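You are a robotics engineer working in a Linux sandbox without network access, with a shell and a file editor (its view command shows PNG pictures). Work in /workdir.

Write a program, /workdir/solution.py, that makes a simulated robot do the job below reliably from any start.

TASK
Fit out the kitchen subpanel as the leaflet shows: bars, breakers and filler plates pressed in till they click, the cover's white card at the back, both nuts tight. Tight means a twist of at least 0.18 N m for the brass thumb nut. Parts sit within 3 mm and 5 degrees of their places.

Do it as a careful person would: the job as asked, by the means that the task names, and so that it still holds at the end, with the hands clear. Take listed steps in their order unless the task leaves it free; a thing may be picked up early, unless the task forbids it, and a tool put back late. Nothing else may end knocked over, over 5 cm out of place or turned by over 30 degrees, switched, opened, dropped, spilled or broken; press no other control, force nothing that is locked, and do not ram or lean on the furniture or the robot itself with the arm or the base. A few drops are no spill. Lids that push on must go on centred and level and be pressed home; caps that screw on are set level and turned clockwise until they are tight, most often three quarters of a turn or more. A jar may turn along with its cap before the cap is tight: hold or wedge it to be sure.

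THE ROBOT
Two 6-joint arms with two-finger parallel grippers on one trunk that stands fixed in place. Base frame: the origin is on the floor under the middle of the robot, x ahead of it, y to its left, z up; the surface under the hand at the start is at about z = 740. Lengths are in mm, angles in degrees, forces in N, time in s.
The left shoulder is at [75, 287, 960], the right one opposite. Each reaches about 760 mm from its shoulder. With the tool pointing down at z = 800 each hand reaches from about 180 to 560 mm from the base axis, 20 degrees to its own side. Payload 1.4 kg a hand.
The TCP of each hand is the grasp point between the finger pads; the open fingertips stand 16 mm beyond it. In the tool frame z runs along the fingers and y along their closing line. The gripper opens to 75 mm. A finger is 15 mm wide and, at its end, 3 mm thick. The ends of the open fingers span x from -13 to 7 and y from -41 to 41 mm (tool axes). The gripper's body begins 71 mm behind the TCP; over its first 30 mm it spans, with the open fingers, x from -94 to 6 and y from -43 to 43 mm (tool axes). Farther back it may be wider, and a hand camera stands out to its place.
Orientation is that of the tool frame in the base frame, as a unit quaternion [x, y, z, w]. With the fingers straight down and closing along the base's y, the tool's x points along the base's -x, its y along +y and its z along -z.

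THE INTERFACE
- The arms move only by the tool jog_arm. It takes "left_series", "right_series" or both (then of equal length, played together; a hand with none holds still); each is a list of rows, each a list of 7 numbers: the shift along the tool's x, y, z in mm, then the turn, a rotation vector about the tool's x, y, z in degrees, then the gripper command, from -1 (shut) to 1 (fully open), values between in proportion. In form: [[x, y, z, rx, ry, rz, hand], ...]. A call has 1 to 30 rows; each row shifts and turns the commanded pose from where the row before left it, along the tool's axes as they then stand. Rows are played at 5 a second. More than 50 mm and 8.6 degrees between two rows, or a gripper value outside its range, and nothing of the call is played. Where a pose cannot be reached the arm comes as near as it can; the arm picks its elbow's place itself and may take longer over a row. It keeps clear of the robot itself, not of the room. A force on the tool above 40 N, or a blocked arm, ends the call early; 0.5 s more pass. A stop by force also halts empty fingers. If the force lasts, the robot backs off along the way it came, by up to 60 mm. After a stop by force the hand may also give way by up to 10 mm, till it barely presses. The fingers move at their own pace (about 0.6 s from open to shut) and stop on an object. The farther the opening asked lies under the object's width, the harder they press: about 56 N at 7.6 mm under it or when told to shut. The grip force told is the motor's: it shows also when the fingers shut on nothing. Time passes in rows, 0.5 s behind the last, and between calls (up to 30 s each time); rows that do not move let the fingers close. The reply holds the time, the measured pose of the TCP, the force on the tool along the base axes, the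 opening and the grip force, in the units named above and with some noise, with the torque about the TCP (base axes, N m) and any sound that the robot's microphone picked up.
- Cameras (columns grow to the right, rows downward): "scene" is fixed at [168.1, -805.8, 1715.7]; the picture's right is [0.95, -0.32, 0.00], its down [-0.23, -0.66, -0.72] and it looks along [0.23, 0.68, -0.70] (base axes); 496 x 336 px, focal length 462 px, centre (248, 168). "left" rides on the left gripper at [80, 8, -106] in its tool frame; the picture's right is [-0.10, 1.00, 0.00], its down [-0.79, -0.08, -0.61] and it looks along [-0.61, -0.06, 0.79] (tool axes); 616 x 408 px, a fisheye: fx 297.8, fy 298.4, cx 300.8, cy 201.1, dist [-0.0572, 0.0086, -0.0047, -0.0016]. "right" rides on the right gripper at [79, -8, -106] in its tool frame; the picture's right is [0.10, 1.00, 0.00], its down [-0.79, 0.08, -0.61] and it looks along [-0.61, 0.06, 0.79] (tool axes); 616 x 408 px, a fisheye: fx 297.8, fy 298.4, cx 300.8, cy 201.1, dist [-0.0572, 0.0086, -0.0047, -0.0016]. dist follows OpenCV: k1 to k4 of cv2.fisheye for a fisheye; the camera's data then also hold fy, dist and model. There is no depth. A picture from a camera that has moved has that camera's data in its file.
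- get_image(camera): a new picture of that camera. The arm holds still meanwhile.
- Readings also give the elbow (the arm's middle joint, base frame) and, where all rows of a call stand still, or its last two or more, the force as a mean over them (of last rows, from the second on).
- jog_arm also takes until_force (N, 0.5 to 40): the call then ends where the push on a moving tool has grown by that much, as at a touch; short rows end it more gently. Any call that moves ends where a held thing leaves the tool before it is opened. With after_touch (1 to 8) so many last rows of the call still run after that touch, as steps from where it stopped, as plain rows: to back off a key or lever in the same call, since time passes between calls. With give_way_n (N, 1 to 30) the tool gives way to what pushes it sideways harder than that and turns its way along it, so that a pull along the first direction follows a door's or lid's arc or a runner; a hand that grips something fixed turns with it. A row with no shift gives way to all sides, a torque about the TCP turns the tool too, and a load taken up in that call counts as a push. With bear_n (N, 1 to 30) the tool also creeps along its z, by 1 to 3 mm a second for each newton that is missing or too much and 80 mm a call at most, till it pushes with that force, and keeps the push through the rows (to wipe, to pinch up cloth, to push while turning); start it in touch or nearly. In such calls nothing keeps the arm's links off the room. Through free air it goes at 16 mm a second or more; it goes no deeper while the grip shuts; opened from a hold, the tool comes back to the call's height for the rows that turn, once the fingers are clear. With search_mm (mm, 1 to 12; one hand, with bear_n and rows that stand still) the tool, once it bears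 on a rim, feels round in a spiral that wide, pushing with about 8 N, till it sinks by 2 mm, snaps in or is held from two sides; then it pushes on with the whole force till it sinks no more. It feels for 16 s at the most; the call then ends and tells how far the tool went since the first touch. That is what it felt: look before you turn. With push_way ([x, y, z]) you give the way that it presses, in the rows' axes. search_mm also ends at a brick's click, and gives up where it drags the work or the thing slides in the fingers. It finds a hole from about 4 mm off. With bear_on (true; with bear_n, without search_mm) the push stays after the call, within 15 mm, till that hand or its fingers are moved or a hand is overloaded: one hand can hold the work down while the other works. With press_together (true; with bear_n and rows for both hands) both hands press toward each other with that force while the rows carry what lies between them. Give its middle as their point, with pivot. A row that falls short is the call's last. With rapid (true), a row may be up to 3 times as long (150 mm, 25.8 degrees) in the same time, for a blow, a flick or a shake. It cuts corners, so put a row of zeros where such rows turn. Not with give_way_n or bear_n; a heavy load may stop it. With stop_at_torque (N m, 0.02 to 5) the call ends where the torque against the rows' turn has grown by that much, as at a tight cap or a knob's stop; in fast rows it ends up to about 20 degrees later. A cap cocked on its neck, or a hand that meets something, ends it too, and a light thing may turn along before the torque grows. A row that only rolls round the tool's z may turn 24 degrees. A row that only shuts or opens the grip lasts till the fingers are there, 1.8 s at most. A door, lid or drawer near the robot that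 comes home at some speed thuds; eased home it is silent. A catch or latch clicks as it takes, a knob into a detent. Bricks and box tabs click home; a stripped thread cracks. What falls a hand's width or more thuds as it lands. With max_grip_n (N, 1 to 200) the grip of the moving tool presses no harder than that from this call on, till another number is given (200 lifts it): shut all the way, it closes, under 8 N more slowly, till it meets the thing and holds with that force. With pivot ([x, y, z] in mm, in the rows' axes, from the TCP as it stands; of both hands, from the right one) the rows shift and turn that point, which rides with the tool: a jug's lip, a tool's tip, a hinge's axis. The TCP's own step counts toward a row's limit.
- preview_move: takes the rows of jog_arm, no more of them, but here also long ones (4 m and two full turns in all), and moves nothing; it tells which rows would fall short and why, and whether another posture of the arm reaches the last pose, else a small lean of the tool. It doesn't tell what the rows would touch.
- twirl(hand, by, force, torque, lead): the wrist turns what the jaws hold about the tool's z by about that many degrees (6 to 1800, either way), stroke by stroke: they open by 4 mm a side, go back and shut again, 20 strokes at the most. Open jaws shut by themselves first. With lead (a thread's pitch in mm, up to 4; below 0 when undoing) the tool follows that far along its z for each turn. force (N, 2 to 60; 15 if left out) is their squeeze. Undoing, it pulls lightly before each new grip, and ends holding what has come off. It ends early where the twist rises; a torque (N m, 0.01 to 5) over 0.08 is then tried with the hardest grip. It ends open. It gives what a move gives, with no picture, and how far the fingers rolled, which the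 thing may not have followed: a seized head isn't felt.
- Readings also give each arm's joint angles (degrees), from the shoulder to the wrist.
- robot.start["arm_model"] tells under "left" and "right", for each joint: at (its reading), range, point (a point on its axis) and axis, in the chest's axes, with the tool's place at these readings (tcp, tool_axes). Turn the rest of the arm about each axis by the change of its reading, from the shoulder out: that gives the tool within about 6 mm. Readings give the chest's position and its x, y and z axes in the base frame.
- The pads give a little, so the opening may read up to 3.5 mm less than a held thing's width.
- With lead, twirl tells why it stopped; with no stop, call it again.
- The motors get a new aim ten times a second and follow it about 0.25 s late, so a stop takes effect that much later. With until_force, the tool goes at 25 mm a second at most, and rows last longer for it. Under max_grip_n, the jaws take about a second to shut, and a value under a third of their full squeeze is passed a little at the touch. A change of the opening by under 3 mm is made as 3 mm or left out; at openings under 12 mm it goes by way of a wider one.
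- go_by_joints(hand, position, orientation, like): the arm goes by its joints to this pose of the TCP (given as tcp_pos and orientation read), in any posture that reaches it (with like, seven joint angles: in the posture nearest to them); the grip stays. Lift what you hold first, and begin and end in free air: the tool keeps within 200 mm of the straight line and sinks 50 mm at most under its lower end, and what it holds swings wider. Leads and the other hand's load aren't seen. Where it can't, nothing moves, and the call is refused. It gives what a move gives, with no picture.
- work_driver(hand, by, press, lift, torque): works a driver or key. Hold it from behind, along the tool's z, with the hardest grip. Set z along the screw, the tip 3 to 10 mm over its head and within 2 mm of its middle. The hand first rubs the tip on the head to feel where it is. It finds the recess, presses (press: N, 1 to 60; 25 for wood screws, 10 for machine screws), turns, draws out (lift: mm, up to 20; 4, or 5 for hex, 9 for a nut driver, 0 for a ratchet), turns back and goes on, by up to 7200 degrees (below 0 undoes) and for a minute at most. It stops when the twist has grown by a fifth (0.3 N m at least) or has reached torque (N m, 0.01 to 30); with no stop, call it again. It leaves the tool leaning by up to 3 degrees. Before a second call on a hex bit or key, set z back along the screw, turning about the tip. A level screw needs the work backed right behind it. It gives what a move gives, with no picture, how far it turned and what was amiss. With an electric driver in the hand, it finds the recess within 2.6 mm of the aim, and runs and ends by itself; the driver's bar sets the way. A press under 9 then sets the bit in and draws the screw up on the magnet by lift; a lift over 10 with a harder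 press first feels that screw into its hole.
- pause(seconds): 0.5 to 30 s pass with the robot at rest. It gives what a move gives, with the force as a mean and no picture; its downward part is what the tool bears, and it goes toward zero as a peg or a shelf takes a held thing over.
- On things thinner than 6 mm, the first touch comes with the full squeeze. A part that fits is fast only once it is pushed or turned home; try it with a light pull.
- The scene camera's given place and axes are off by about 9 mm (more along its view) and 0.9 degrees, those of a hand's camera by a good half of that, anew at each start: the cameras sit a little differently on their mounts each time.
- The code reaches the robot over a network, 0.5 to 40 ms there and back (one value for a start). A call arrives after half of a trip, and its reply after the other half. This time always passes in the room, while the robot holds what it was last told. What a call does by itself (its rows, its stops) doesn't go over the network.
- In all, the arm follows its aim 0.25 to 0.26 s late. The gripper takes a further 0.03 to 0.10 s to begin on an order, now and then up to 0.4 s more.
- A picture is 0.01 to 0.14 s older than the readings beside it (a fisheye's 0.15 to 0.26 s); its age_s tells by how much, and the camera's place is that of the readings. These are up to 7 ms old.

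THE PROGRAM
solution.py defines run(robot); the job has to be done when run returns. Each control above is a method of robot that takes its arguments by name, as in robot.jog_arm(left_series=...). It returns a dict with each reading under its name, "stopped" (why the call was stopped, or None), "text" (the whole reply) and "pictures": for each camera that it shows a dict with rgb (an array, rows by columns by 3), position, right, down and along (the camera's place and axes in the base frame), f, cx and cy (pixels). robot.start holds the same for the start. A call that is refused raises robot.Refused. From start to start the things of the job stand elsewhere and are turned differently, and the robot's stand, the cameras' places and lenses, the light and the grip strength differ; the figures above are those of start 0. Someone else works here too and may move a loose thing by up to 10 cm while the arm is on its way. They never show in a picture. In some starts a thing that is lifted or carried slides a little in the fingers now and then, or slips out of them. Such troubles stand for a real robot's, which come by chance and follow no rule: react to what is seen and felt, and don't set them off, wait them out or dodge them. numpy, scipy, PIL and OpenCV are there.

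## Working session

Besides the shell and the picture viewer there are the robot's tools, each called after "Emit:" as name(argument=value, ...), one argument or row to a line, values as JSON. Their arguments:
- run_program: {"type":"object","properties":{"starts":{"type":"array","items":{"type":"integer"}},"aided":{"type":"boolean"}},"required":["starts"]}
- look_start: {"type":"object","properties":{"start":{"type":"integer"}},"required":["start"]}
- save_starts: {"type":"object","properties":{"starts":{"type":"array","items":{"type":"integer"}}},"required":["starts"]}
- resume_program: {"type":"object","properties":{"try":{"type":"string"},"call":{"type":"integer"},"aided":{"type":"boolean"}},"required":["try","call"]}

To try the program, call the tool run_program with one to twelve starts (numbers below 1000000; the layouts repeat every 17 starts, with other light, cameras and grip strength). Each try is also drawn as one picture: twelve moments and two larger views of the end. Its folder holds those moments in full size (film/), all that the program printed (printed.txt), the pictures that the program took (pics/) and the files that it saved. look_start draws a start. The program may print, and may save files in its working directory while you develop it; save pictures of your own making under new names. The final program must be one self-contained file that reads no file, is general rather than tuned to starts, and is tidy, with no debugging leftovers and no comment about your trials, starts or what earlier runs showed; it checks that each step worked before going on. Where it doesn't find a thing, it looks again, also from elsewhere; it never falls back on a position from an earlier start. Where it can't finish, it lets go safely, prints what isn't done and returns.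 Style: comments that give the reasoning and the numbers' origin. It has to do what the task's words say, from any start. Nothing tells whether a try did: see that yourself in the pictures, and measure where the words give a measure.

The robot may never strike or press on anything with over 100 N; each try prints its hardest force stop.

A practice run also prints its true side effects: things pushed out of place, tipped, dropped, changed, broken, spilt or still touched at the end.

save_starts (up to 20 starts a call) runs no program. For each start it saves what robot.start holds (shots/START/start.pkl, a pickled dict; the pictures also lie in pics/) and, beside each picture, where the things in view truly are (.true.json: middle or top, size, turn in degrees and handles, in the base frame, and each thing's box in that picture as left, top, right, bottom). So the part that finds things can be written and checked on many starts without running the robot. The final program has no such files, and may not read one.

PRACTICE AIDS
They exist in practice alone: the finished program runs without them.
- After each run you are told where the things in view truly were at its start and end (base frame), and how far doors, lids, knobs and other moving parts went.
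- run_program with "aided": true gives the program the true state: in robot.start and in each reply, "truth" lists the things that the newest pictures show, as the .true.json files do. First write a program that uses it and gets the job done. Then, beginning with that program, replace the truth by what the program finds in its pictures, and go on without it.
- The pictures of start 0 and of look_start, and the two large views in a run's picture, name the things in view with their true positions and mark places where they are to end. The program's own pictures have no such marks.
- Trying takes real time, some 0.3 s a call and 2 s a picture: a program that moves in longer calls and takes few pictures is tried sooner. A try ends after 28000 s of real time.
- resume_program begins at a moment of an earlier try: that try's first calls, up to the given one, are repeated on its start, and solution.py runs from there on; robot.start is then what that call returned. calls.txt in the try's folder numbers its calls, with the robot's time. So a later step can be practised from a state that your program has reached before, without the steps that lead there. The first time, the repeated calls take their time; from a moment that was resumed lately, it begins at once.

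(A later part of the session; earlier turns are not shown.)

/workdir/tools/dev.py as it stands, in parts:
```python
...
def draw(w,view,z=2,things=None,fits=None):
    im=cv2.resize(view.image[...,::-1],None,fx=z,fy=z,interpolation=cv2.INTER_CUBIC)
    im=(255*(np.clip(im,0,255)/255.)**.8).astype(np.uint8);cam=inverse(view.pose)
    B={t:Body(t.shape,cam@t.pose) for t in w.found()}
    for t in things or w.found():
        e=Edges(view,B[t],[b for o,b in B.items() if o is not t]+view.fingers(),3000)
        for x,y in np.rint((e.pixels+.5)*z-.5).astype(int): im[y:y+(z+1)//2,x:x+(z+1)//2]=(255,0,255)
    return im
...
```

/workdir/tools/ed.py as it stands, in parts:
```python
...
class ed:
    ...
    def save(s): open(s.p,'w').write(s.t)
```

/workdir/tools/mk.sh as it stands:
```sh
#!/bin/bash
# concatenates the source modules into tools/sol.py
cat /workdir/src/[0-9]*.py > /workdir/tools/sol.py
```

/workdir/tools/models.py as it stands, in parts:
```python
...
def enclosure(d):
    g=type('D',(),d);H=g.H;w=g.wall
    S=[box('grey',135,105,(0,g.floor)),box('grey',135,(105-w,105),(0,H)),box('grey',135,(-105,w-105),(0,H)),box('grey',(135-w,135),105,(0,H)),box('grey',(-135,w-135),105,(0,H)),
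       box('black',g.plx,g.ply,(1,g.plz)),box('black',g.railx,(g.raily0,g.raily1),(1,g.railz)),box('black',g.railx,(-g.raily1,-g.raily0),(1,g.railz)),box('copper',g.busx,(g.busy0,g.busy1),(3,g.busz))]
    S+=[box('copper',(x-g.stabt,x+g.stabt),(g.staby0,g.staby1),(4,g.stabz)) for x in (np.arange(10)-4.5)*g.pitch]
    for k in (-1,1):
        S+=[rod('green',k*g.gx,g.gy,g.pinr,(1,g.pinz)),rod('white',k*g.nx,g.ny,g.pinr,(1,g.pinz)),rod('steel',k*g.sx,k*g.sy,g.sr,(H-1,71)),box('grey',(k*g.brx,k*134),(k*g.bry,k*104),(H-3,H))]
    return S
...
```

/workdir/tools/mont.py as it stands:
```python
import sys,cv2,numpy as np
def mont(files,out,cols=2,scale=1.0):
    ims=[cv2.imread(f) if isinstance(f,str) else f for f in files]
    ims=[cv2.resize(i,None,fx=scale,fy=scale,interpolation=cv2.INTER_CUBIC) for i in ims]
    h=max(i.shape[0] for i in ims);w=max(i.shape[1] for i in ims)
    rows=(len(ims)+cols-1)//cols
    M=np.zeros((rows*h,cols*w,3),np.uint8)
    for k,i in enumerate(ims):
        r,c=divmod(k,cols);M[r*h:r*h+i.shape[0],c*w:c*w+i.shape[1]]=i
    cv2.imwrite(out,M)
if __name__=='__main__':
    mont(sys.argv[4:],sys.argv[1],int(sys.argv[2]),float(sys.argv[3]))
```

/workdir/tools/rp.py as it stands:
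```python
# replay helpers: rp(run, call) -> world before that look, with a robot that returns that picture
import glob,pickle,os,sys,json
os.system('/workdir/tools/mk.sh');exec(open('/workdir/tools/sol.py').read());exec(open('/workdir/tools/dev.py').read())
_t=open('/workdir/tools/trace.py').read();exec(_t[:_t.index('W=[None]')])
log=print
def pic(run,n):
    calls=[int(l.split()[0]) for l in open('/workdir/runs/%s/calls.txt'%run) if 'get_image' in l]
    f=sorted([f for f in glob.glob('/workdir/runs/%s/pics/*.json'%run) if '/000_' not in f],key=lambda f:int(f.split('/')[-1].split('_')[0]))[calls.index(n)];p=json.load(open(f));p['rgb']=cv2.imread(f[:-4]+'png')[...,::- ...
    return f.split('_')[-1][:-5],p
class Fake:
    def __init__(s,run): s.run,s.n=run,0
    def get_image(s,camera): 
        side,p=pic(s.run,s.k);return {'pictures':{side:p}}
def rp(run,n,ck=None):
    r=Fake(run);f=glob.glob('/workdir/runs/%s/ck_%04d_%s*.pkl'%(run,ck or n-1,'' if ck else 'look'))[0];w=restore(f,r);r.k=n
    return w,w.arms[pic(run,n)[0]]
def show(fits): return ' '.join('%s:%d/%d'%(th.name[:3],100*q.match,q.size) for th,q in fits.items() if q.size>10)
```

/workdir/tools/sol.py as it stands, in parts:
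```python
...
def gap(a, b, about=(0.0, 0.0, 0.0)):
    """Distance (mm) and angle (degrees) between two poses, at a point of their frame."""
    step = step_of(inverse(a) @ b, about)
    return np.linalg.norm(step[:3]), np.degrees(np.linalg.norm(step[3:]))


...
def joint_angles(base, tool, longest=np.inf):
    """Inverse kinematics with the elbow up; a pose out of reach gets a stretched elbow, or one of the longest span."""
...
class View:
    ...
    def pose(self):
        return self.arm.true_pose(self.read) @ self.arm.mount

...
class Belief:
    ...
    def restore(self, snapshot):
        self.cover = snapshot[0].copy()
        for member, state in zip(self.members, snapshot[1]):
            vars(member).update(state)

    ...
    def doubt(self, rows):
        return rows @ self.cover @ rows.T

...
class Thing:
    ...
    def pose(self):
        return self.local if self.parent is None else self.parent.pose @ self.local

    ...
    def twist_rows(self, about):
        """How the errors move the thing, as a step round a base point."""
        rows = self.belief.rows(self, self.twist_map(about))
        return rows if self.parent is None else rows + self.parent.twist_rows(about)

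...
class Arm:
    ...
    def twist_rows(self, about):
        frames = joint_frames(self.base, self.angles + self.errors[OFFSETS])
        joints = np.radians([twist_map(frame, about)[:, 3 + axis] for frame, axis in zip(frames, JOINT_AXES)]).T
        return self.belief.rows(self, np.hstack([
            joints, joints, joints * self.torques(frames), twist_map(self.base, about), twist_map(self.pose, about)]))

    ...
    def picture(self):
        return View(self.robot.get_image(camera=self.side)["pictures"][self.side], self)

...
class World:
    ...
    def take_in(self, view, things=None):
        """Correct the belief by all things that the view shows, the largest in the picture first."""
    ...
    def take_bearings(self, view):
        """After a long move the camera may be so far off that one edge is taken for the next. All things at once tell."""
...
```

View /workdir/v/a.png

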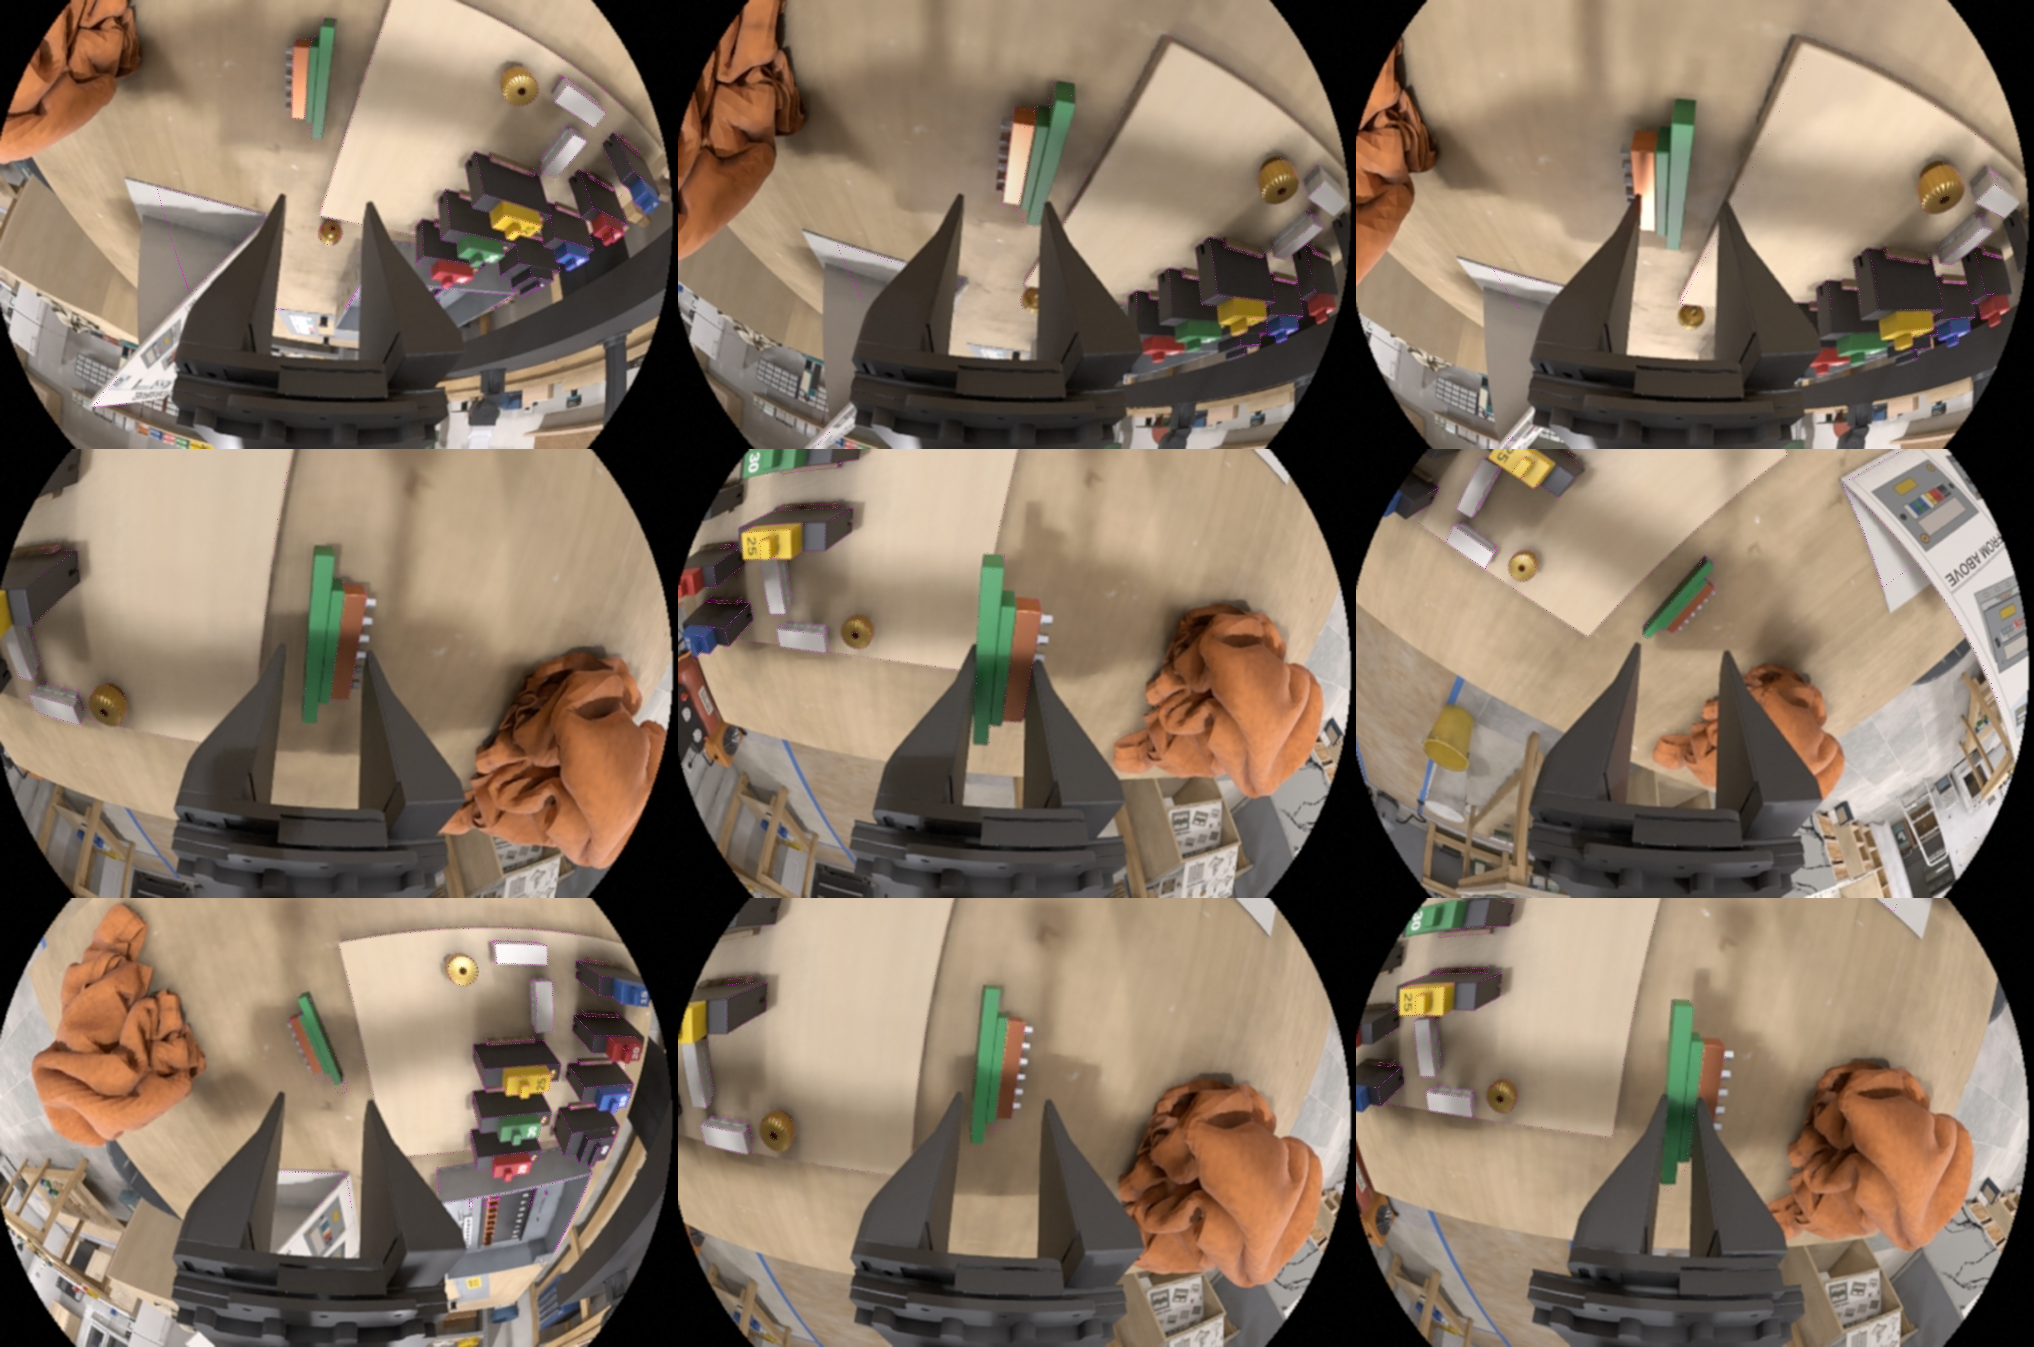

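```bash
cd /workdir/tools && cat > t41.py <<'EOF'
exec(open('rp.py').read())
run=sys.argv[1];ims=[]
for n in map(int,sys.argv[2:]):
    w,a=rp(run,n);p0=a.pose.copy();e0=a.errors.copy()
    v=a.picture();w.robot.k=n
    print(n,'q',a.angles,'age',pic(run,n)[1].get('age_s'),'viewgap',gap(v.read,a.read),'doubt',np.diag(w.belief.doubt(w.enclosure.twist_rows(v.pose[:3,3])-a.twist_rows(v.pose[:3,3])))**.5*[1,1,1,57,57,57])
    ims.append(draw(w,v,1))
    w.take_bearings(v);print('  bearings',(a.pose-p0)[:3,3],gap(p0,a.pose))
    f=w.take_in(v);print('  take_in',(a.pose-p0)[:3,3],gap(p0,a.pose),show(f),a.errors[:6]-e0[:6])
    ims.append(draw(w,v,1))
from mont import mont
mont(ims,'../v/a.png',2,1.5)
EOF
python3 t41.py 027_start6 54 56 58; sed -n 50,60p ../runs/027_start6/calls.txt | cut -c1-200
```

```text
54 q [  7.5  60.9 -51.2 -10.9  21.9  88.4] age 0.231 viewgap (np.float64(0.20900999459871827), np.float64(0.12399917435277938)) doubt [0.9 1.  1.  0.2 0.2 0.2]
  bearings [-0.4 -0.4 -0.6] (np.float64(0.7856301036918281), np.float64(0.13760386810781203))
  take_in [-0.4 -0.4 -0.9] (np.float64(1.0337634210121742), np.float64(0.13583608765421953)) car:65/132 lea:31/171 enc:75/54 gro:65/143 yel:77/151 gre:71/134 blu:78/87 red:76/150 red:71/144 blu:79/120 bla:60/112 fil:76/93 fil:58/85 nut:71/40 nut:68/43 [-0.1 -0.1  0.  -0.1  0.   0.1]
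56 q [  8.   75.6 -60.8 -15.6  21.3  87.2] age 0.234 viewgap (np.float64(0.25328569617259883), np.float64(0.11815106077619966)) doubt [0.8 0.6 1.1 0.1 0.2 0.1]
  bearings [5.4 1.5 6.8] (np.float64(8.808291396589135), np.float64(1.3582819465311573))
  take_in [ 7.2  1.3 11.2] (np.float64(13.40700206945202), np.float64(1.9483965739565126)) car:53/143 lea:9/68 gro:30/90 yel:67/106 gre:80/33 red:87/25 red:62/45 blu:72/88 bla:60/34 fil:72/32 fil:56/91 nut:70/48 nut:55/16 [-0.   0.8 -0.2 -0.1  0.  -0. ]
58 q [  8.3  73.8 -56.2 -17.5  20.7  86.3] age 0.238 viewgap (np.float64(0.4578657002375884), np.float64(0.19553879465674662)) doubt [0.7 0.6 1.  0.1 0.2 0.1]
  bearings [-3.9 -1.4 -4.4] (np.float64(6.0306752495484846), np.float64(0.9629828474611567))
  take_in [-4.8 -1.9 -6. ] (np.float64(7.921723058933521), np.float64(1.175286745586078)) car:65/188 lea:29/52 gro:23/123 yel:56/107 gre:63/28 red:63/49 blu:70/85 bla:67/24 fil:74/57 fil:62/70 nut:53/45 [-0.   0.   0.   0.  -0.   0.1]
50 115.2 s jog_arm
51 116.9 s jog_arm
52 116.9 s get_image
53 121.2 s jog_arm
54 121.2 s get_image
55 123.9 s jog_arm
56 123.9 s get_image
57 125.6 s jog_arm
58 125.6 s get_image
59 128.1 s jog_arm
60 133.3 s jog_arm
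```

View /workdir/v/a.png

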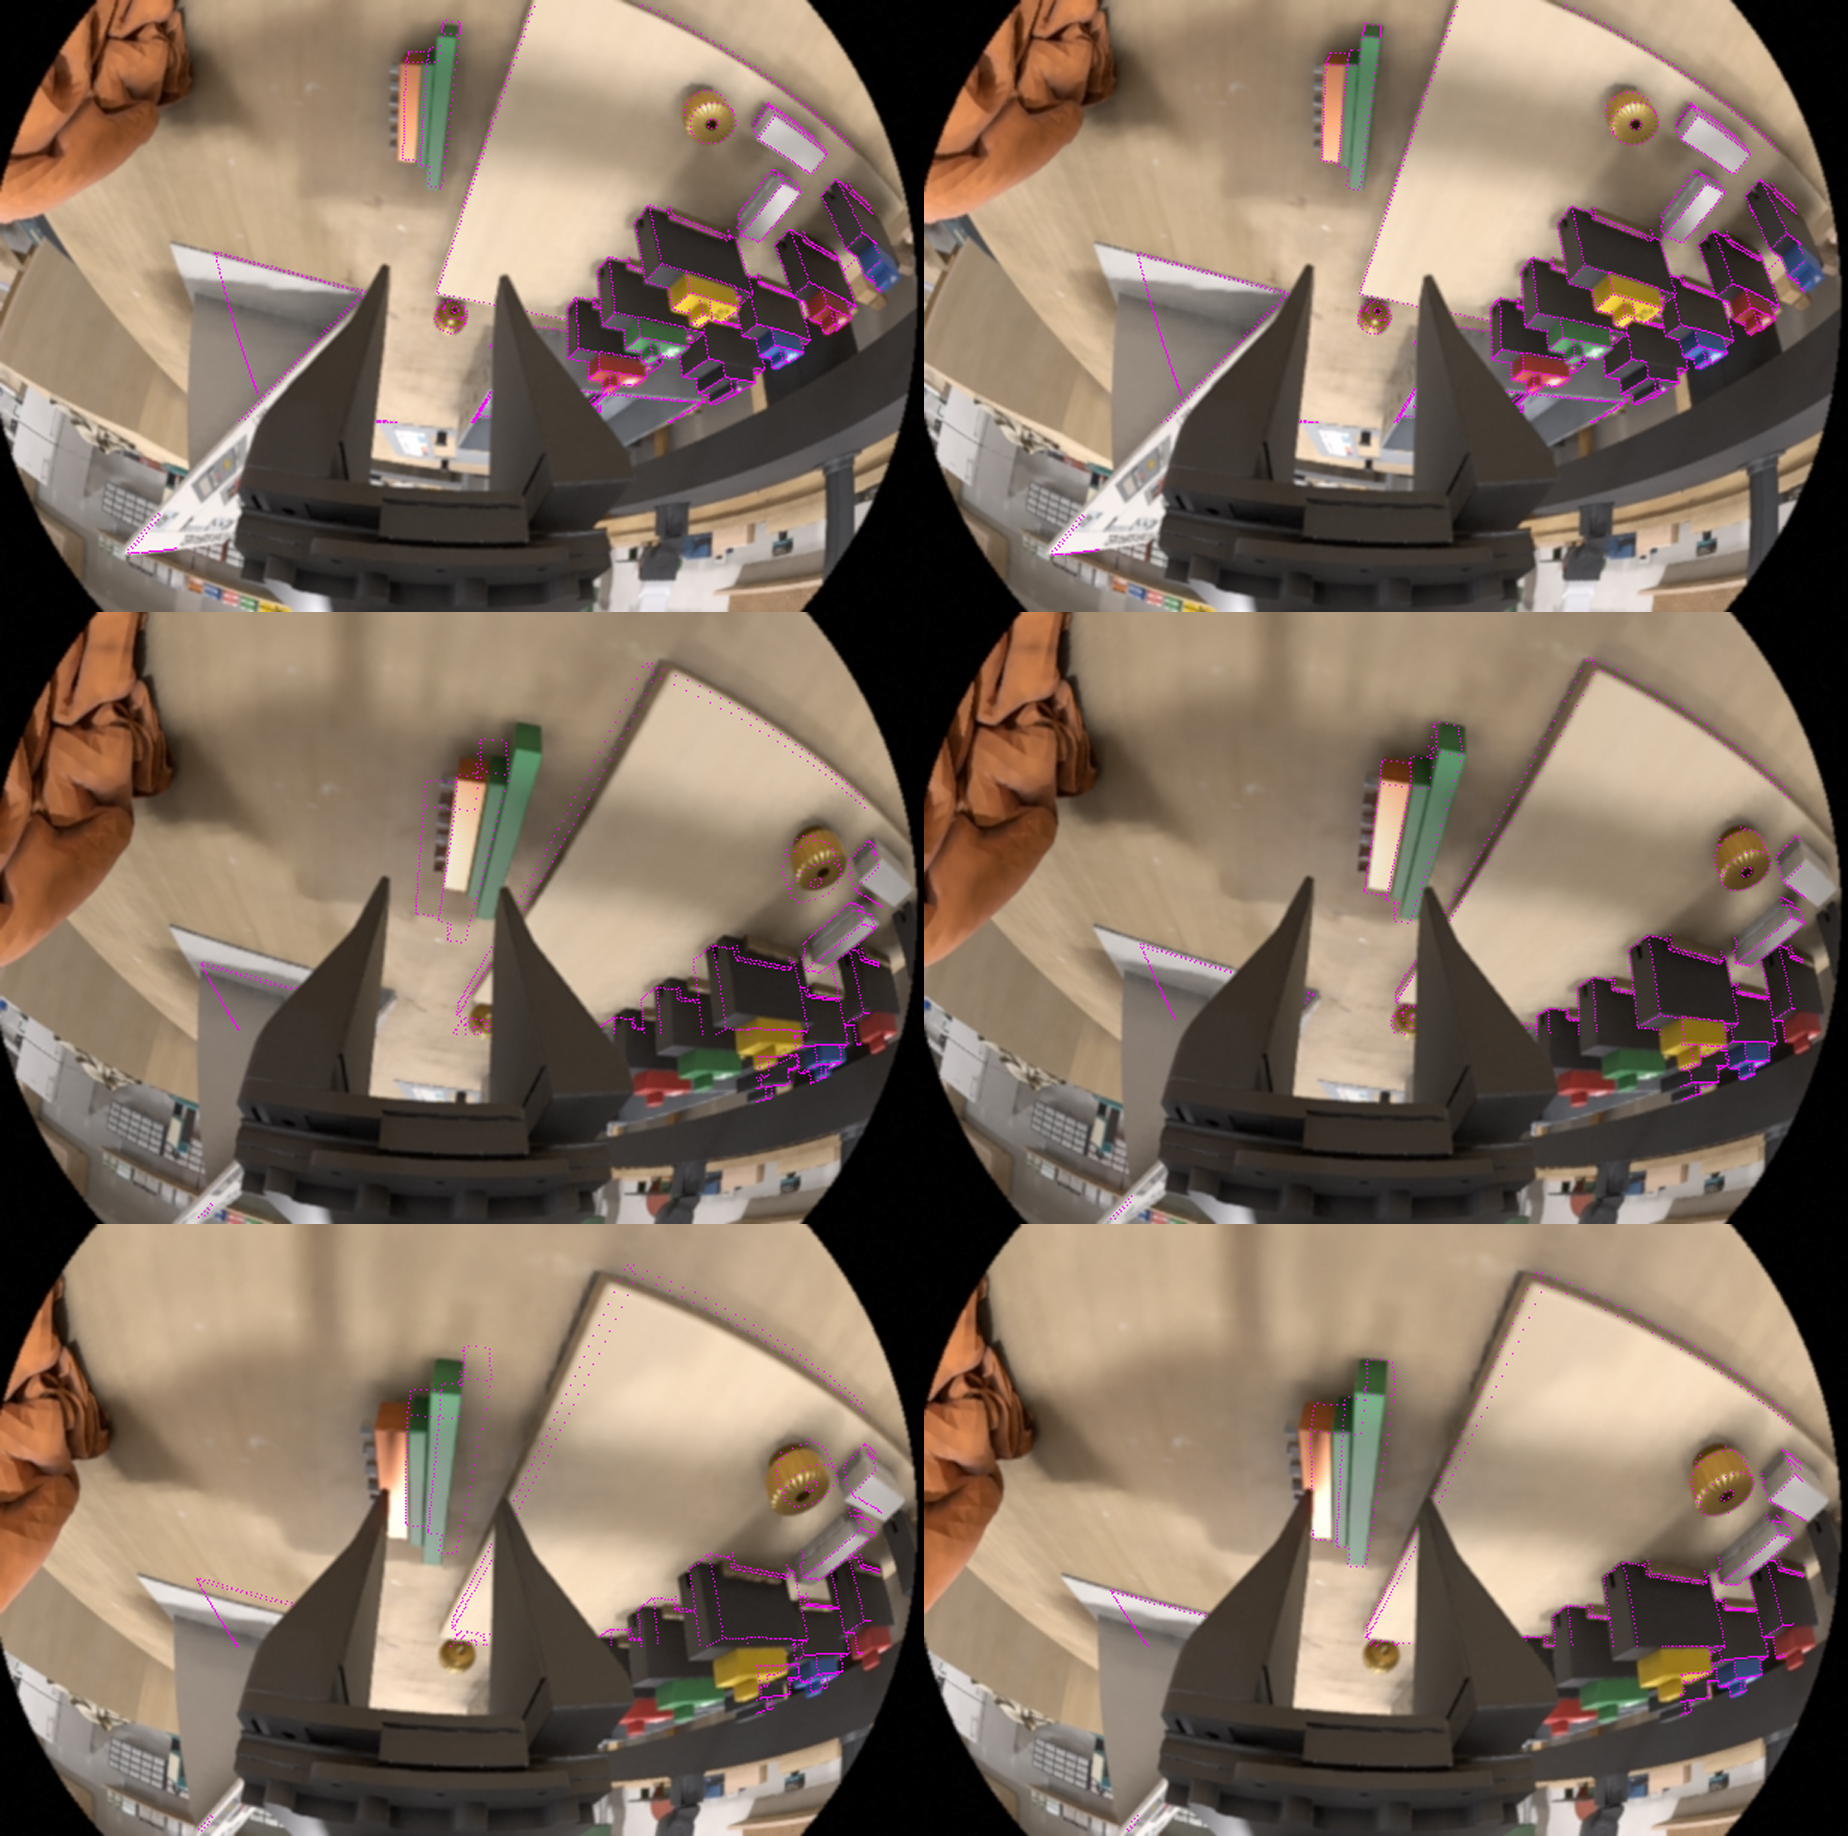

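```bash
cd /workdir/tools && cat > t42.py <<'EOF'
exec(open('rp.py').read())
import re
rows=[]
for d in sorted(glob.glob('../runs/%s_start*'%sys.argv[1])):
    run=d.split('/')[-1];prev={}
    T={int(l.split()[0]):float(l.split()[1]) for l in open(d+'/calls.txt')}
    for l in open(d+'/log.txt'):
        m=re.match(r'    look (\d+) (.) d([\d.]+)/([\d.]+)',l)
        if not m: continue
        n=int(m[1]);f=glob.glob(d+'/ck_%04d_look.pkl'%(n-1))
        if not f: continue
        w=restore(f[0],None);a=w.arms['left' if m[2]=='l' else 'right']
        p=prev.get(m[2],a.angles);prev[m[2]]=a.angles
        rows.append((int(run.split('start')[1]),n,m[2]=='l',float(m[3]),float(m[4]),*a.angles,*(a.angles-p),*(joint_angles(a.base,a.aim)-a.angles),gap(a.aim,a.read)[0],T[n]-T[n-2]))
R=np.array(rows);np.save('../v/looks.npy',R)
for lo,hi in zip([-80,-62,-58,-54,-50,-45,-35,-20,0],[-62,-58,-54,-50,-45,-35,-20,0,90]):
    r=R[(R[:,7]>=lo)&(R[:,7]<hi)]
    if len(r): print(lo,hi,len(r),'d med %.1f p90 %.1f max %.1f'%(np.median(r[:,3]),np.percentile(r[:,3],90),r[:,3].max()),'lag med %.1f'%np.median(r[:,-2]))
print('big:')
for r in R[R[:,3]>5]: print(int(r[0]),int(r[1]),'LR'[not r[2]],r[3:5],'q',r[5:11].round(),'dq',r[11:17].round(),'lag',r[17:23],'%.1f'%r[23])
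EOF
python3 t42.py 027
```

```text
-80 -62 7 d med 1.7 p90 4.7 max 5.7 lag med 2.9
-62 -58 30 d med 1.3 p90 4.0 max 13.4 lag med 2.9
-58 -54 27 d med 1.3 p90 3.9 max 7.9 lag med 3.0
-54 -50 160 d med 1.2 p90 2.6 max 6.5 lag med 3.7
-50 -45 119 d med 1.0 p90 2.0 max 5.6 lag med 3.8
-45 -35 250 d med 1.0 p90 1.7 max 3.8 lag med 3.8
-35 -20 388 d med 0.9 p90 1.7 max 4.8 lag med 3.3
-20 0 314 d med 0.9 p90 1.8 max 2.9 lag med 2.5
0 90 599 d med 0.9 p90 1.8 max 7.3 lag med 2.4
big:
0 167 L [5.2 0.9] q [-48.  56. -52. -12.  -2.  45.] dq [  0.   1. -18.  13.  -0.  -0.] lag [-0.1  0.1 -0.8  4.   0.1  0.1] 14.5
0 414 L [6.5 1.3] q [-20.  76. -53. -72. -23. -36.] dq [ 0. 11. -1. -9. -2.  1.] lag [ 0.1 -0.5  0.9 -0.3  0.1  0.2] 2.1
0 484 L [7.3 1. ] q [-38.  35.   6. -87.  32.  37.] dq [-19. -33.  58. -20.  60.  61.] lag [-0.  -1.   1.2 -0.9  0.3  0.1] 4.3
0 588 L [5.6 1.1] q [-31.  59. -48. -18.  18.  88.] dq [-12.  27. -35.   6.  19.  26.] lag [-0.3  0.5 -1.8  1.   0.3  0.2] 4.8
6 56 R [13.4  1.9] q [  8.  76. -61. -16.  21.  87.] dq [  0.  15. -10.  -5.  -1.  -1.] lag [ 0.2 -1.3  1.3 -0.4 -0.4 -0.5] 6.0
6 58 R [7.9 1.2] q [  8.  74. -56. -18.  21.  86.] dq [ 0. -2.  5. -2. -1. -1.] lag [-0.2  1.3 -1.6  1.1  0.2  0.4] 4.1
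6 73 R [6.5 1.1] q [  5.  77. -62. -15.   1. -89.] dq [ 0. -1.  1. -3.  0.  0.] lag [ 0.  -0.3  0.1 -0.  -0.  -0.1] 2.9
8 669 L [5.7 0.6] q [-21.  71. -62. -23.  40.  71.] dq [ -0.   9. -11.   1.   1.  -1.] lag [ 0.3  0.7 -2.7  1.8 -0.5  0.3] 6.0
```

```bash
cd /workdir/runs/027_start3 && grep -v "^    look" log.txt | sed -n '18,400p' | cut -c1-170 | grep -v "^    down" | head -170
```

```text
   choose True nut [631. -81. 751.] yaw-70 tilt56
 surveyed [30 t57 c73] [] [(array([ 0.6,  0.2, -0.8, -0.9, -2.2,  2.8]), array([ 0.2, -0.5])), (array([-0.3,  1. , -0.4, -1.3,  2. ,  2.7]), array([-0.3, -0.8]))]
INSTALL neutral bar [30 t57 c73] 306MB
  plan 0.0s neutral bar [ 587. -169.  760.] yaw90 tilt0 right fam0 tilt30>30 skew0 FINAL
  take [30 t57 c73]
  took True w15.2/15.8 [ 0.7  0.5 -2.2  0.3 -1.5 -0.2]
  plan 0.0s neutral bar [ 566. -172.  849.] yaw90 tilt1 right fam-1 tilt30>28 skew0 FINAL
  insert [40 t100 c76] tilt28
      ! 55  heard: snap
    press 24 moved [ 0.  -0.4 -0.9] [0. 1. 1.] True
INSTALL ground bar [59 t124 c80] 308MB
  plan 2.5s ground bar [ 687. -286.  748.] yaw-61 tilt102 right fam2 tilt19>10 skew6 [384. -40. 748.] up0.0
  take [59 t124 c83]
    follow ground bar
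  took True w23.4/22.0 [ 3.6  0.1 -7.7  0.1 -0.9  0.2]
  plan 0.2s ground bar [ 653. -293.  840.] yaw-62 tilt104 None
  plan 3.2s ground bar [ 653. -293.  840.] yaw-62 tilt104 None
  PUT BACK [68 t140 c89]
    press 0 moved [ 0.   0.5 -0. ] [-1. -1.  1.] True
 SETBACK [75 t154 c89] no way to bring it to its place
 RECOVER [75 t154 c89] ['ground bar']
    follow ground bar
  plan 1.1s ground bar [ 690. -284.  751.] yaw-64 tilt98 right fam2 tilt22>10 skew10 [370. -14. 748.] up0.0
  take [82 t168 c91]
  took True w23.0/22.0 [ 0.6  0.2  8.8  1.5 -0.8  0.8]
  plan 0.6s ground bar [ 673. -286.  833.] yaw-67 tilt108 right fam-1 tilt20>11 skew0 [365.  -3. 748.] up0.0
  set_down [93 t183 c94]
  lies ground bar [361. -11. 748.] yaw-22 tilt90 [ 0.1  0.1 -2.  -0.   1.2  0. ]
  plan 0.1s ground bar [361. -11. 748.] yaw-22 tilt90 right fam3 tilt50>40 skew0 [370. -38. 740.] up1.0
  take [106 t200 c96]
  took True w62.6/60.0 [-0.3  0.   0.3 -0.  -0.5  0.7]
  plan 0.2s ground bar [356. -14. 852.] yaw-23 tilt89 right fam-1 tilt49>41 skew0 [360. -14. 740.] up1.0
  set_down [115 t214 c98]
    follow ground bar
  lies ground bar [362. -12. 751.] yaw80 tilt0 [ 1.4 -1.4  0.2 -0.  -0.  -0.3]
  plan 0.0s ground bar [362. -12. 751.] yaw80 tilt0 left fam0 tilt10>10 skew0 FINAL
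  take [127 t231 c100]
  took True w15.2/15.8 [-0.7 -0.1 -1.1  0.5 -1.4  0. ]
  plan 0.0s ground bar [361. -11. 856.] yaw80 tilt1 left fam-1 tilt9>9 skew0 FINAL
  insert [138 t252 c102] tilt9
      ! 151  heard: snap
    press 24 moved [-1.1 -0.1 -0.9] [-3.  1. -1.] True
INSTALL blue breaker [155 t274 c105] 627MB
  plan 0.0s blue breaker [ 402. -198.  783.] yaw-90 tilt0 right fam0 tilt30>30 skew0 FINAL
  take [155 t274 c106]
  took True w41.3/41.8 [ 0.5 -0.  -0.4  0.2  0.4  0.5]
  plan 0.0s blue breaker [ 398. -198.  877.] yaw-90 tilt2 right fam-1 tilt30>30 skew0 FINAL
  insert [165 t291 c108] tilt30
      ! 176  heard: snap
    press 24 moved [ 0.4 -0.2 -0.5] [2. 4. 0.] True
INSTALL green breaker [180 t312 c112] 627MB
  plan 0.2s green breaker [ 513. -172.  783.] yaw-90 tilt0 right fam1 tilt10>10 skew0 [381. -27. 740.] up1.0
  take [180 t312 c113]
  took True w17.7/17.6 [-1.9  0.1 -3.6 -0.1 -1.1 -0.2]
  plan 0.0s green breaker [ 512. -172.  879.] yaw-90 tilt0 right fam-1 tilt9>9 skew0 [391. -45. 740.] up1.0
  set_down [191 t326 c114]
  lies green breaker [392. -46. 774.] yaw-123 tilt0 [ 0.1  1.8  0.2  0.1  0.1 -0.1]
  plan 0.0s green breaker [392. -46. 774.] yaw-123 tilt0 left fam0 tilt0>0 skew0 FINAL
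  take [203 t341 c117]
  took True w41.2/41.8 [ 1.  -0.1 -0.5  0.  -0.1 -0. ]
  plan 0.0s green breaker [390. -44. 875.] yaw-122 tilt1 left fam-1 tilt1>0 skew0 FINAL
  insert [213 t358 c119] tilt0
      ! 227  heard: snap
    press 24 moved [-1.   0.3 -0.6] [ 2. -2.  0.] True
INSTALL blue breaker [231 t380 c123] 627MB
  plan 0.1s blue breaker [ 403. -308.  782.] yaw-90 tilt0 right fam1 tilt0>0 skew0 [394. -54. 740.] up1.0
  take [231 t380 c123]
  took True w17.7/17.6 [-0.7  0.1 -1.4 -0.1 -0.3 -0.2]
  plan 0.0s blue breaker [ 400. -308.  878.] yaw-90 tilt0 right fam-1 tilt1>0 skew0 [374. -42. 740.] up1.0
  set_down [241 t394 c125]
  lies blue breaker [374. -41. 773.] yaw41 tilt0 [ 0.   1.  -0.  -0.   0.1 -0.4]
  plan 0.0s blue breaker [374. -41. 773.] yaw41 tilt0 left fam0 tilt0>0 skew0 FINAL
  take [253 t411 c127]
  took True w41.2/41.8 [ 0.1 -0.1 -0.8  0.1  0.2 -0.2]
  plan 0.0s blue breaker [372. -38. 877.] yaw41 tilt1 left fam-1 tilt1>0 skew0 FINAL
  insert [263 t431 c129] tilt0
      ! 279  heard: snap
    press 24 moved [-0.4  0.4 -0.6] [ 2. -0. -1.] True
INSTALL yellow breaker [283 t457 c133] 627MB
  plan 0.0s yellow breaker [ 513. -226.  783.] yaw-90 tilt0 right fam0 tilt50>50 skew0 FINAL
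  take [283 t457 c133]
  took True w41.1/41.8 [-0.8  0.1 -1.2 -0.1 -0.4 -0.2]
  plan 0.0s yellow breaker [ 509. -226.  878.] yaw-90 tilt1 right fam-1 tilt50>50 skew0 FINAL
  insert [295 t477 c137] tilt50
    press 0 moved [2.8 2.  4.4] [ 3.  6. -1.] False
    press 0 moved [ 0.9 -1.2  1. ] [-2. -2. -1.] False
    press 0 moved [-0.  -1.8  0.2] [-1. -1. -1.] False
    press 0 moved [1.  0.5 1.7] [-2. -2.  0.] False
    press 0 moved [ 1.  -0.3  1.3] [ 4.  7. -2.] False
    press 0 moved [0.7 0.1 1.3] [1. 0. 1.] False
 SETBACK [345 t531 c149] it doesn't go home
  plan 0.1s yellow breaker [501. 162. 804.] yaw-163 tilt2 right fam-1 tilt51>50 skew0 [431.  -4. 740.] up1.0
  set_down [345 t531 c149]
  lies yellow breaker [431.  -4. 774.] yaw-78 tilt0 [-0.5  0.2  0.1 -0.  -0.4 -0.7]
  plan 0.0s yellow breaker [431.  -4. 774.] yaw-78 tilt0 left fam1 tilt10>10 skew0 FINAL
  take [357 t548 c151]
      ! 366 stopped in row 5 (left hand): the held thing left the tool; the commanded pose is now the measured one 
 SETBACK [366 t566 c153] the yellow breaker slipped out of the fingers
 RECOVER [367 t567 c153] ['yellow breaker']
    follow red breaker
   choose True yellow breaker [439. -26. 758.] yaw-52 tilt74
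  plan 0.1s yellow breaker [439. -26. 758.] yaw-52 tilt74 right fam0 tilt34>40 skew0 [382. -27. 740.] up1.0
  take [374 t583 c157]
  took True w41.3/41.8 [-0.5  0.1  2.2  0.6 -0.7 -0.7]
  plan 0.1s yellow breaker [447. -23. 845.] yaw-45 tilt72 right fam-1 tilt33>39 skew0 [405. -21. 740.] up1.0
  set_down [385 t601 c159]
  lies yellow breaker [405. -20. 774.] yaw98 tilt0 [ 1.3  0.3  0.1 -0.2 -0.3  0.4]
  plan 0.0s yellow breaker [405. -20. 774.] yaw98 tilt0 left fam0 tilt10>10 skew0 FINAL
  take [398 t620 c162]
  took True w41.3/41.8 [-1.6 -0.1 -0.7  0.1  0.2  0.2]
  plan 0.0s yellow breaker [403. -18. 877.] yaw98 tilt1 left fam-1 tilt9>10 skew0 FINAL
  insert [409 t639 c164] tilt10
      ! 418  heard: snap
    press 24 moved [-0.7 -0.8 -0.3] [ 6. -1. -1.] True
INSTALL red breaker [422 t658 c167] 627MB
  plan 0.2s red breaker [497. -46. 749.] yaw-141 tilt90 right fam0 tilt50>40 skew0 [387. -38. 740.] up1.0
  take [422 t658 c167]
  took True w41.2/41.8 [-3.3 -0.6  0.7  0.1  0.6  0.5]
  plan 0.1s red breaker [486. -53. 831.] yaw13 tilt86 right fam-1 tilt46>39 skew0 [387. -38. 740.] up1.0
  set_down [436 t679 c170]
 SETBACK [445 t694 c171] the hand didn't get down
  plan 0.1s red breaker [390. -37. 778.] yaw147 tilt1 right fam-1 tilt40>39 skew0 [387. -38. 740.] up1.0
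  set_down [445 t694 c171]
 SETBACK [456 t706 c173] the hand didn't get down
  plan 0.0s red breaker [390. -36. 777.] yaw146 tilt1 right fam-1 tilt40>39 skew0 [387. -38. 740.] up1.0
  set_down [456 t706 c173]
 SETBACK [465 t718 c174] the hand didn't get down
  plan 0.0s red breaker [390. -37. 777.] yaw146 tilt1 right fam-1 tilt40>39 skew0 [387. -38. 740.] up1.0
  set_down [465 t718 c174]
 SETBACK [474 t729 c176] the hand didn't get down
  PUT BACK [474 t729 c176]
    press 0 moved [ 1.2 -0.2  0. ] [-1. -1.  1.] False
FAILED red breaker
INSTALL red breaker [481 t744 c176] 627MB
 RECOVER [481 t744 c176] ['red breaker']
  plan 0.2s red breaker [505. -45. 749.] yaw169 tilt91 right fam0 tilt51>40 skew0 [387. -38. 740.] up1.0
  take [487 t754 c178]
  took True w41.2/41.8 [-3.3 -0.7  0.5  0.4 -0.1  0.5]
  plan 0.1s red breaker [495. -51. 834.] yaw27 tilt87 right fam-1 tilt47>40 skew0 [387. -38. 740.] up1.0
  set_down [498 t770 c181]
 SETBACK [509 t787 c182] the hand didn't get down
  plan 0.1s red breaker [390. -37. 778.] yaw146 tilt1 right fam-1 tilt41>40 skew0 [368. -33. 740.] up1.0
  set_down [509 t787 c183]
    follow red breaker
  lies red breaker [368. -34. 773.] yaw142 tilt0 [-0.7  0.9 -0.2 -0.4 -0.  -0.2]
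  plan 0.0s red breaker [368. -34. 773.] yaw142 tilt0 left fam1 tilt10>10 skew0 FINAL
  take [520 t800 c185]
      ! 529 stopped in row 7 (left hand): the held thing left the tool; the commanded pose is now the measured one heard: thud, thud
 SETBACK [529 t820 c186] the red breaker slipped out of the fingers
      ! 530  heard: thud
 RECOVER [530 t821 c186] ['red breaker']
   choose False red breaker [367. -34. 879.] yaw141 tilt1
   choose False red breaker [367. -34. 879.] yaw141 tilt1
   choose False red breaker [367. -34. 879.] yaw141 tilt1
 SURVEY [537 t838 c190]
   choose False red breaker [367. -34. 879.] yaw141 tilt1
   choose False red breaker [367. -34. 879.] yaw141 tilt1
   choose False red breaker [367. -34. 879.] yaw141 tilt1
   choose False red breaker [367. -34. 879.] yaw141 tilt1
   choose False red breaker [367. -34. 879.] yaw141 tilt1
   choose False red breaker [367. -34. 879.] yaw141 tilt1
   choose False red breaker [367. -34. 879.] yaw141 tilt1
   choose False red breaker [367. -34. 879.] yaw141 tilt1
   choose False red breaker [367. -34. 879.] yaw141 tilt1
 surveyed [627 t1026 c212] ['red breaker'] [(array([ 0.3,  0.4, -0.9, -0.9, -2.1,  2.9]), array([ 0.1, -0.7])), (array([-0.6,  0.4,  0.5, -1.7,  1.9,  2.7]), array([-0.3,
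  plan 0.1s red breaker [ 402. -253.  783.] yaw-90 tilt0 right fam1 tilt0>0 skew0 [497. -26. 740.] up1.0
  take [627 t1026 c212]
  took True w17.7/17.6 [-0.1  0.1 -1.1  1.2 -0.5  0.4]
  plan 0.1s red breaker [ 400. -252.  877.] yaw-91 tilt1 right fam-1 tilt1>1 skew0 [474. -18. 740.] up1.0
  set_down [636 t1042 c214]
```

```bash
cd /workdir/runs && for s in 0 2 3 4 7 8; do echo "== $s"; grep -B9 -A5 "left the tool" 027_start$s/log.txt | grep -E "plan|left the tool|down|took|choose|insert|set_down" | cut -c1-175; done
```

```text
== 0
== 2
  plan 0.0s green breaker [400. -82. 782.] yaw-89 tilt0 left fam0 tilt20>20 skew0 FINAL
    down [-0.2 -0.9  0.4  0.2 -0.1 -0.3] [-1. -0.  0.]
      ! 349 stopped in row 5 (left hand): the held thing left the tool; the commanded pose is now the measured one 
  plan 0.0s blue breaker [ 290. -219.  782.] yaw-89 tilt1 left fam0 tilt31>30 skew0 FINAL
    down [ 0.3  0.2  0.3  0.2 -0.1  0.2] [ 1. -1.  0.]
      ! 412 stopped in row 5 (left hand): the held thing left the tool; the commanded pose is now the measured one 
  plan 0.0s red breaker [ 290. -163.  782.] yaw-89 tilt0 left fam0 tilt10>10 skew0 FINAL
    down [ 0.7 -0.6  1.8 -0.1 -0.1  0.1] [1. 1. 0.]
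      ! 665 stopped in row 5 (left hand): the held thing left the tool; the commanded pose is now the measured one 
== 3
    down [-1.3 -0.5 -0.7  0.2 -0.1  0.1] [ 2. -0.  1.]
  plan 0.0s yellow breaker [431.  -4. 774.] yaw-78 tilt0 left fam1 tilt10>10 skew0 FINAL
    down [ 0.4  0.4  1.2  0.1 -0.1 -0.1] [ 1. -1.  1.]
      ! 366 stopped in row 5 (left hand): the held thing left the tool; the commanded pose is now the measured one 
    down [ 0.4  0.7  0.6 -0.1 -0.3 -0. ] [ 0.  1. -1.]
  plan 0.0s red breaker [368. -34. 773.] yaw142 tilt0 left fam1 tilt10>10 skew0 FINAL
    down [ 0.8 -0.5  0.7  0.2 -0.2  0. ] [-0.  0.  0.]
      ! 529 stopped in row 7 (left hand): the held thing left the tool; the commanded pose is now the measured one heard: thud, thud
== 4
    down [ 1.3  0.8  0.1 -0.3  0.1 -0.1] [-1. -1.  1.]
  plan 0.0s ground bar [499. 285. 751.] yaw-167 tilt0 left fam0 tilt0>0 skew0 FINAL
    down [ 0.7  0.2  0.1 -0.1 -0.3 -0.1] [-0. -0.  1.]
      ! 156 stopped in row 4 (left hand): the held thing left the tool; the commanded pose is now the measured one 
   choose True ground bar [543. 292. 751.] yaw12 tilt0
  plan 0.0s ground bar [543. 292. 751.] yaw12 tilt0 left fam3 tilt10>10 skew0 FINAL
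    down [-0.3 -0.7 -0.5 -0.1  0.   0. ] [-2. -0.  0.]
      ! 183 stopped in row 7 (left hand): the held thing left the tool; the commanded pose is now the measured one heard: thud
== 7
  plan 0.2s red breaker [415.  90. 754.] yaw92 tilt92 left fam0 tilt52>40 skew0 [442. 126. 740.] up1.0
    down [ 0.3 -0.   0.   0.1  0.2  0.2] [-0. -0.  0.]
      ! 435 stopped in row 5 (left hand): the held thing left the tool; the commanded pose is now the measured one 
== 8
  plan 0.1s blue breaker [ 383. -209.  783.] yaw-90 tilt1 right fam1 tilt1>0 skew0 [361.  42. 740.] up1.0
    down [ 1.  -0.1  0.9  0.1  0.2  0. ] [ 0. -1.  0.]
      ! 349 stopped in row 5 (right hand): the held thing left the tool; the commanded pose is now the measured one 
  plan 0.3s nut [ 439. -119.  757.] yaw38 tilt0 left fam6 tilt30>30 skew0 FINAL
    down [ 1.1 -0.1  1.7 -0.1 -0.  -0. ] [-0.  1.  0.]
      ! 611 stopped in row 5 (left hand): the held thing left the tool; the commanded pose is now the measured one 
```

```bash
cd /workdir/runs/027_start3 && ls o05[0-3]*.jpg | tr '\n' ' '; sed -n 518,532p calls.txt; ls film | head -20
```

```text
o0501.jpg o0503.jpg o0505.jpg o0512.jpg o0514.jpg o0520.jpg o0523.jpg o0525.jpg o0533.jpg o0535.jpg o0537.jpg 518 798.0 s jog_arm
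519 799.5 s jog_arm
520 799.5 s get_image
521 806.4 s jog_arm
522 812.0 s jog_arm
523 812.0 s get_image
524 813.8 s jog_arm
525 813.8 s get_image
526 815.4 s jog_arm
527 816.5 s jog_arm
528 817.5 s jog_arm
529 820.0 s jog_arm
530 820.9 s jog_arm
531 826.5 s jog_arm
532 831.1 s jog_arm
00_0s.png
01_49s.png
02_120s.png
03_205s.png
04_334s.png
05_466s.png
06_715s.png
07_936s.png
08_1155s.png
09_1423s.png
10_1670s.png
11_1993s.png
```

```bash
cd /workdir/runs && for s in 2 4 7 8; do echo "== $s"; grep -v "^    look" 027_start$s/log.txt | grep -A9 "left the tool" | grep -E "plan|choose|reconsider|follow|RECOV|heard" | cut -c1-150; done; python3 ../tools/mont.py ../v/a.png 3 0.5 027_start3/o0520.jpg 027_start3/o0523.jpg 027_start3/o0525.jpg 027_start3/o0533.jpg 027_start3/o0535.jpg 027_start3/o0537.jpg
```

```text
== 2
 RECOVER [350 t528 c159] ['green breaker']
   choose True green breaker [ 394. -101.  770.] yaw-90 tilt69
   choose True yellow breaker [ 402. -161.  768.] yaw-90 tilt78
   choose True filler [ 394. -181.  760.] yaw-88 tilt16
  plan 0.1s green breaker [ 394. -101.  770.] yaw-90 tilt69 right fam0 tilt39>30 skew0 [ 501. -134.  749.] up1.0
 RECOVER [413 t629 c177] ['blue breaker']
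   choose True blue breaker [ 288. -257.  757.] yaw91 tilt110
   choose False filler [ 393. -183.  758.] yaw-89 tilt10
   choose False filler [ 393. -183.  758.] yaw-89 tilt10
   choose False filler [ 393. -183.  758.] yaw-89 tilt10
   choose False filler [ 393. -183.  758.] yaw-89 tilt10
   choose False filler [ 393. -183.  758.] yaw-89 tilt10
   choose False filler [ 393. -183.  758.] yaw-89 tilt10
 RECOVER [666 t1038 c234] ['red breaker']
   choose True red breaker [ 285. -193.  765.] yaw151 tilt90
  plan 0.1s red breaker [ 285. -193.  765.] yaw151 tilt90 right fam0 tilt40>50 skew0 [289.  25. 740.] up1.0
  plan 0.1s red breaker [ 283. -193.  856.] yaw-144 tilt89 right fam-1 tilt40>50 skew0 [302.  29. 740.] up1.0
== 4
 RECOVER [157 t280 c105] ['ground bar']
   choose True ground bar [491. 284. 751.] yaw13 tilt0
  plan 0.0s ground bar [491. 284. 751.] yaw13 tilt0 left fam1 tilt0>0 skew0 FINAL
 RECOVER [168 t298 c108] ['ground bar']
   choose True ground bar [543. 292. 751.] yaw12 tilt0
  plan 0.0s ground bar [543. 292. 751.] yaw12 tilt0 left fam3 tilt10>10 skew0 FINAL
      ! 183 stopped in row 7 (left hand): the held thing left the tool; the commanded pose is now the measured one heard: thud
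 RECOVER [184 t327 c112] ['ground bar']
   choose True ground bar [529. 360. 751.] yaw-168 tilt0
  plan 0.0s ground bar [529. 360. 751.] yaw-168 tilt0 left fam0 tilt0>0 skew0 FINAL
== 7
 RECOVER [436 t740 c197] ['red breaker']
   choose True red breaker [407.  89. 754.] yaw97 tilt92
  plan 0.1s red breaker [407.  89. 754.] yaw97 tilt92 right fam0 tilt52>40 skew0 [354. 110. 740.] up1.0
  plan 0.1s red breaker [401.  86. 848.] yaw83 tilt90 right fam-1 tilt50>40 skew0 [354. 110. 740.] up1.0
== 8
 RECOVER [350 t544 c142] ['blue breaker']
   choose True blue breaker [ 386. -208.  782.] yaw-91 tilt0
  plan 0.1s blue breaker [ 386. -208.  782.] yaw-91 tilt0 right fam0 tilt0>0 skew0 [348.  37. 740.] up1.0
  plan 0.0s blue breaker [ 385. -207.  878.] yaw-91 tilt1 right fam-1 tilt1>0 skew0 [348.  37. 740.] up1.0
 RECOVER [612 t992 c209] ['nut']
   choose True nut [ 422. -116.  757.] yaw165 tilt0
  plan 0.3s nut [ 422. -116.  757.] yaw165 tilt0 left fam9 tilt30>30 skew0 FINAL
  plan 0.3s nut [ 421. -110.  849.] yaw166 tilt1 left fam-1 tilt29>29 skew0 FINAL
```

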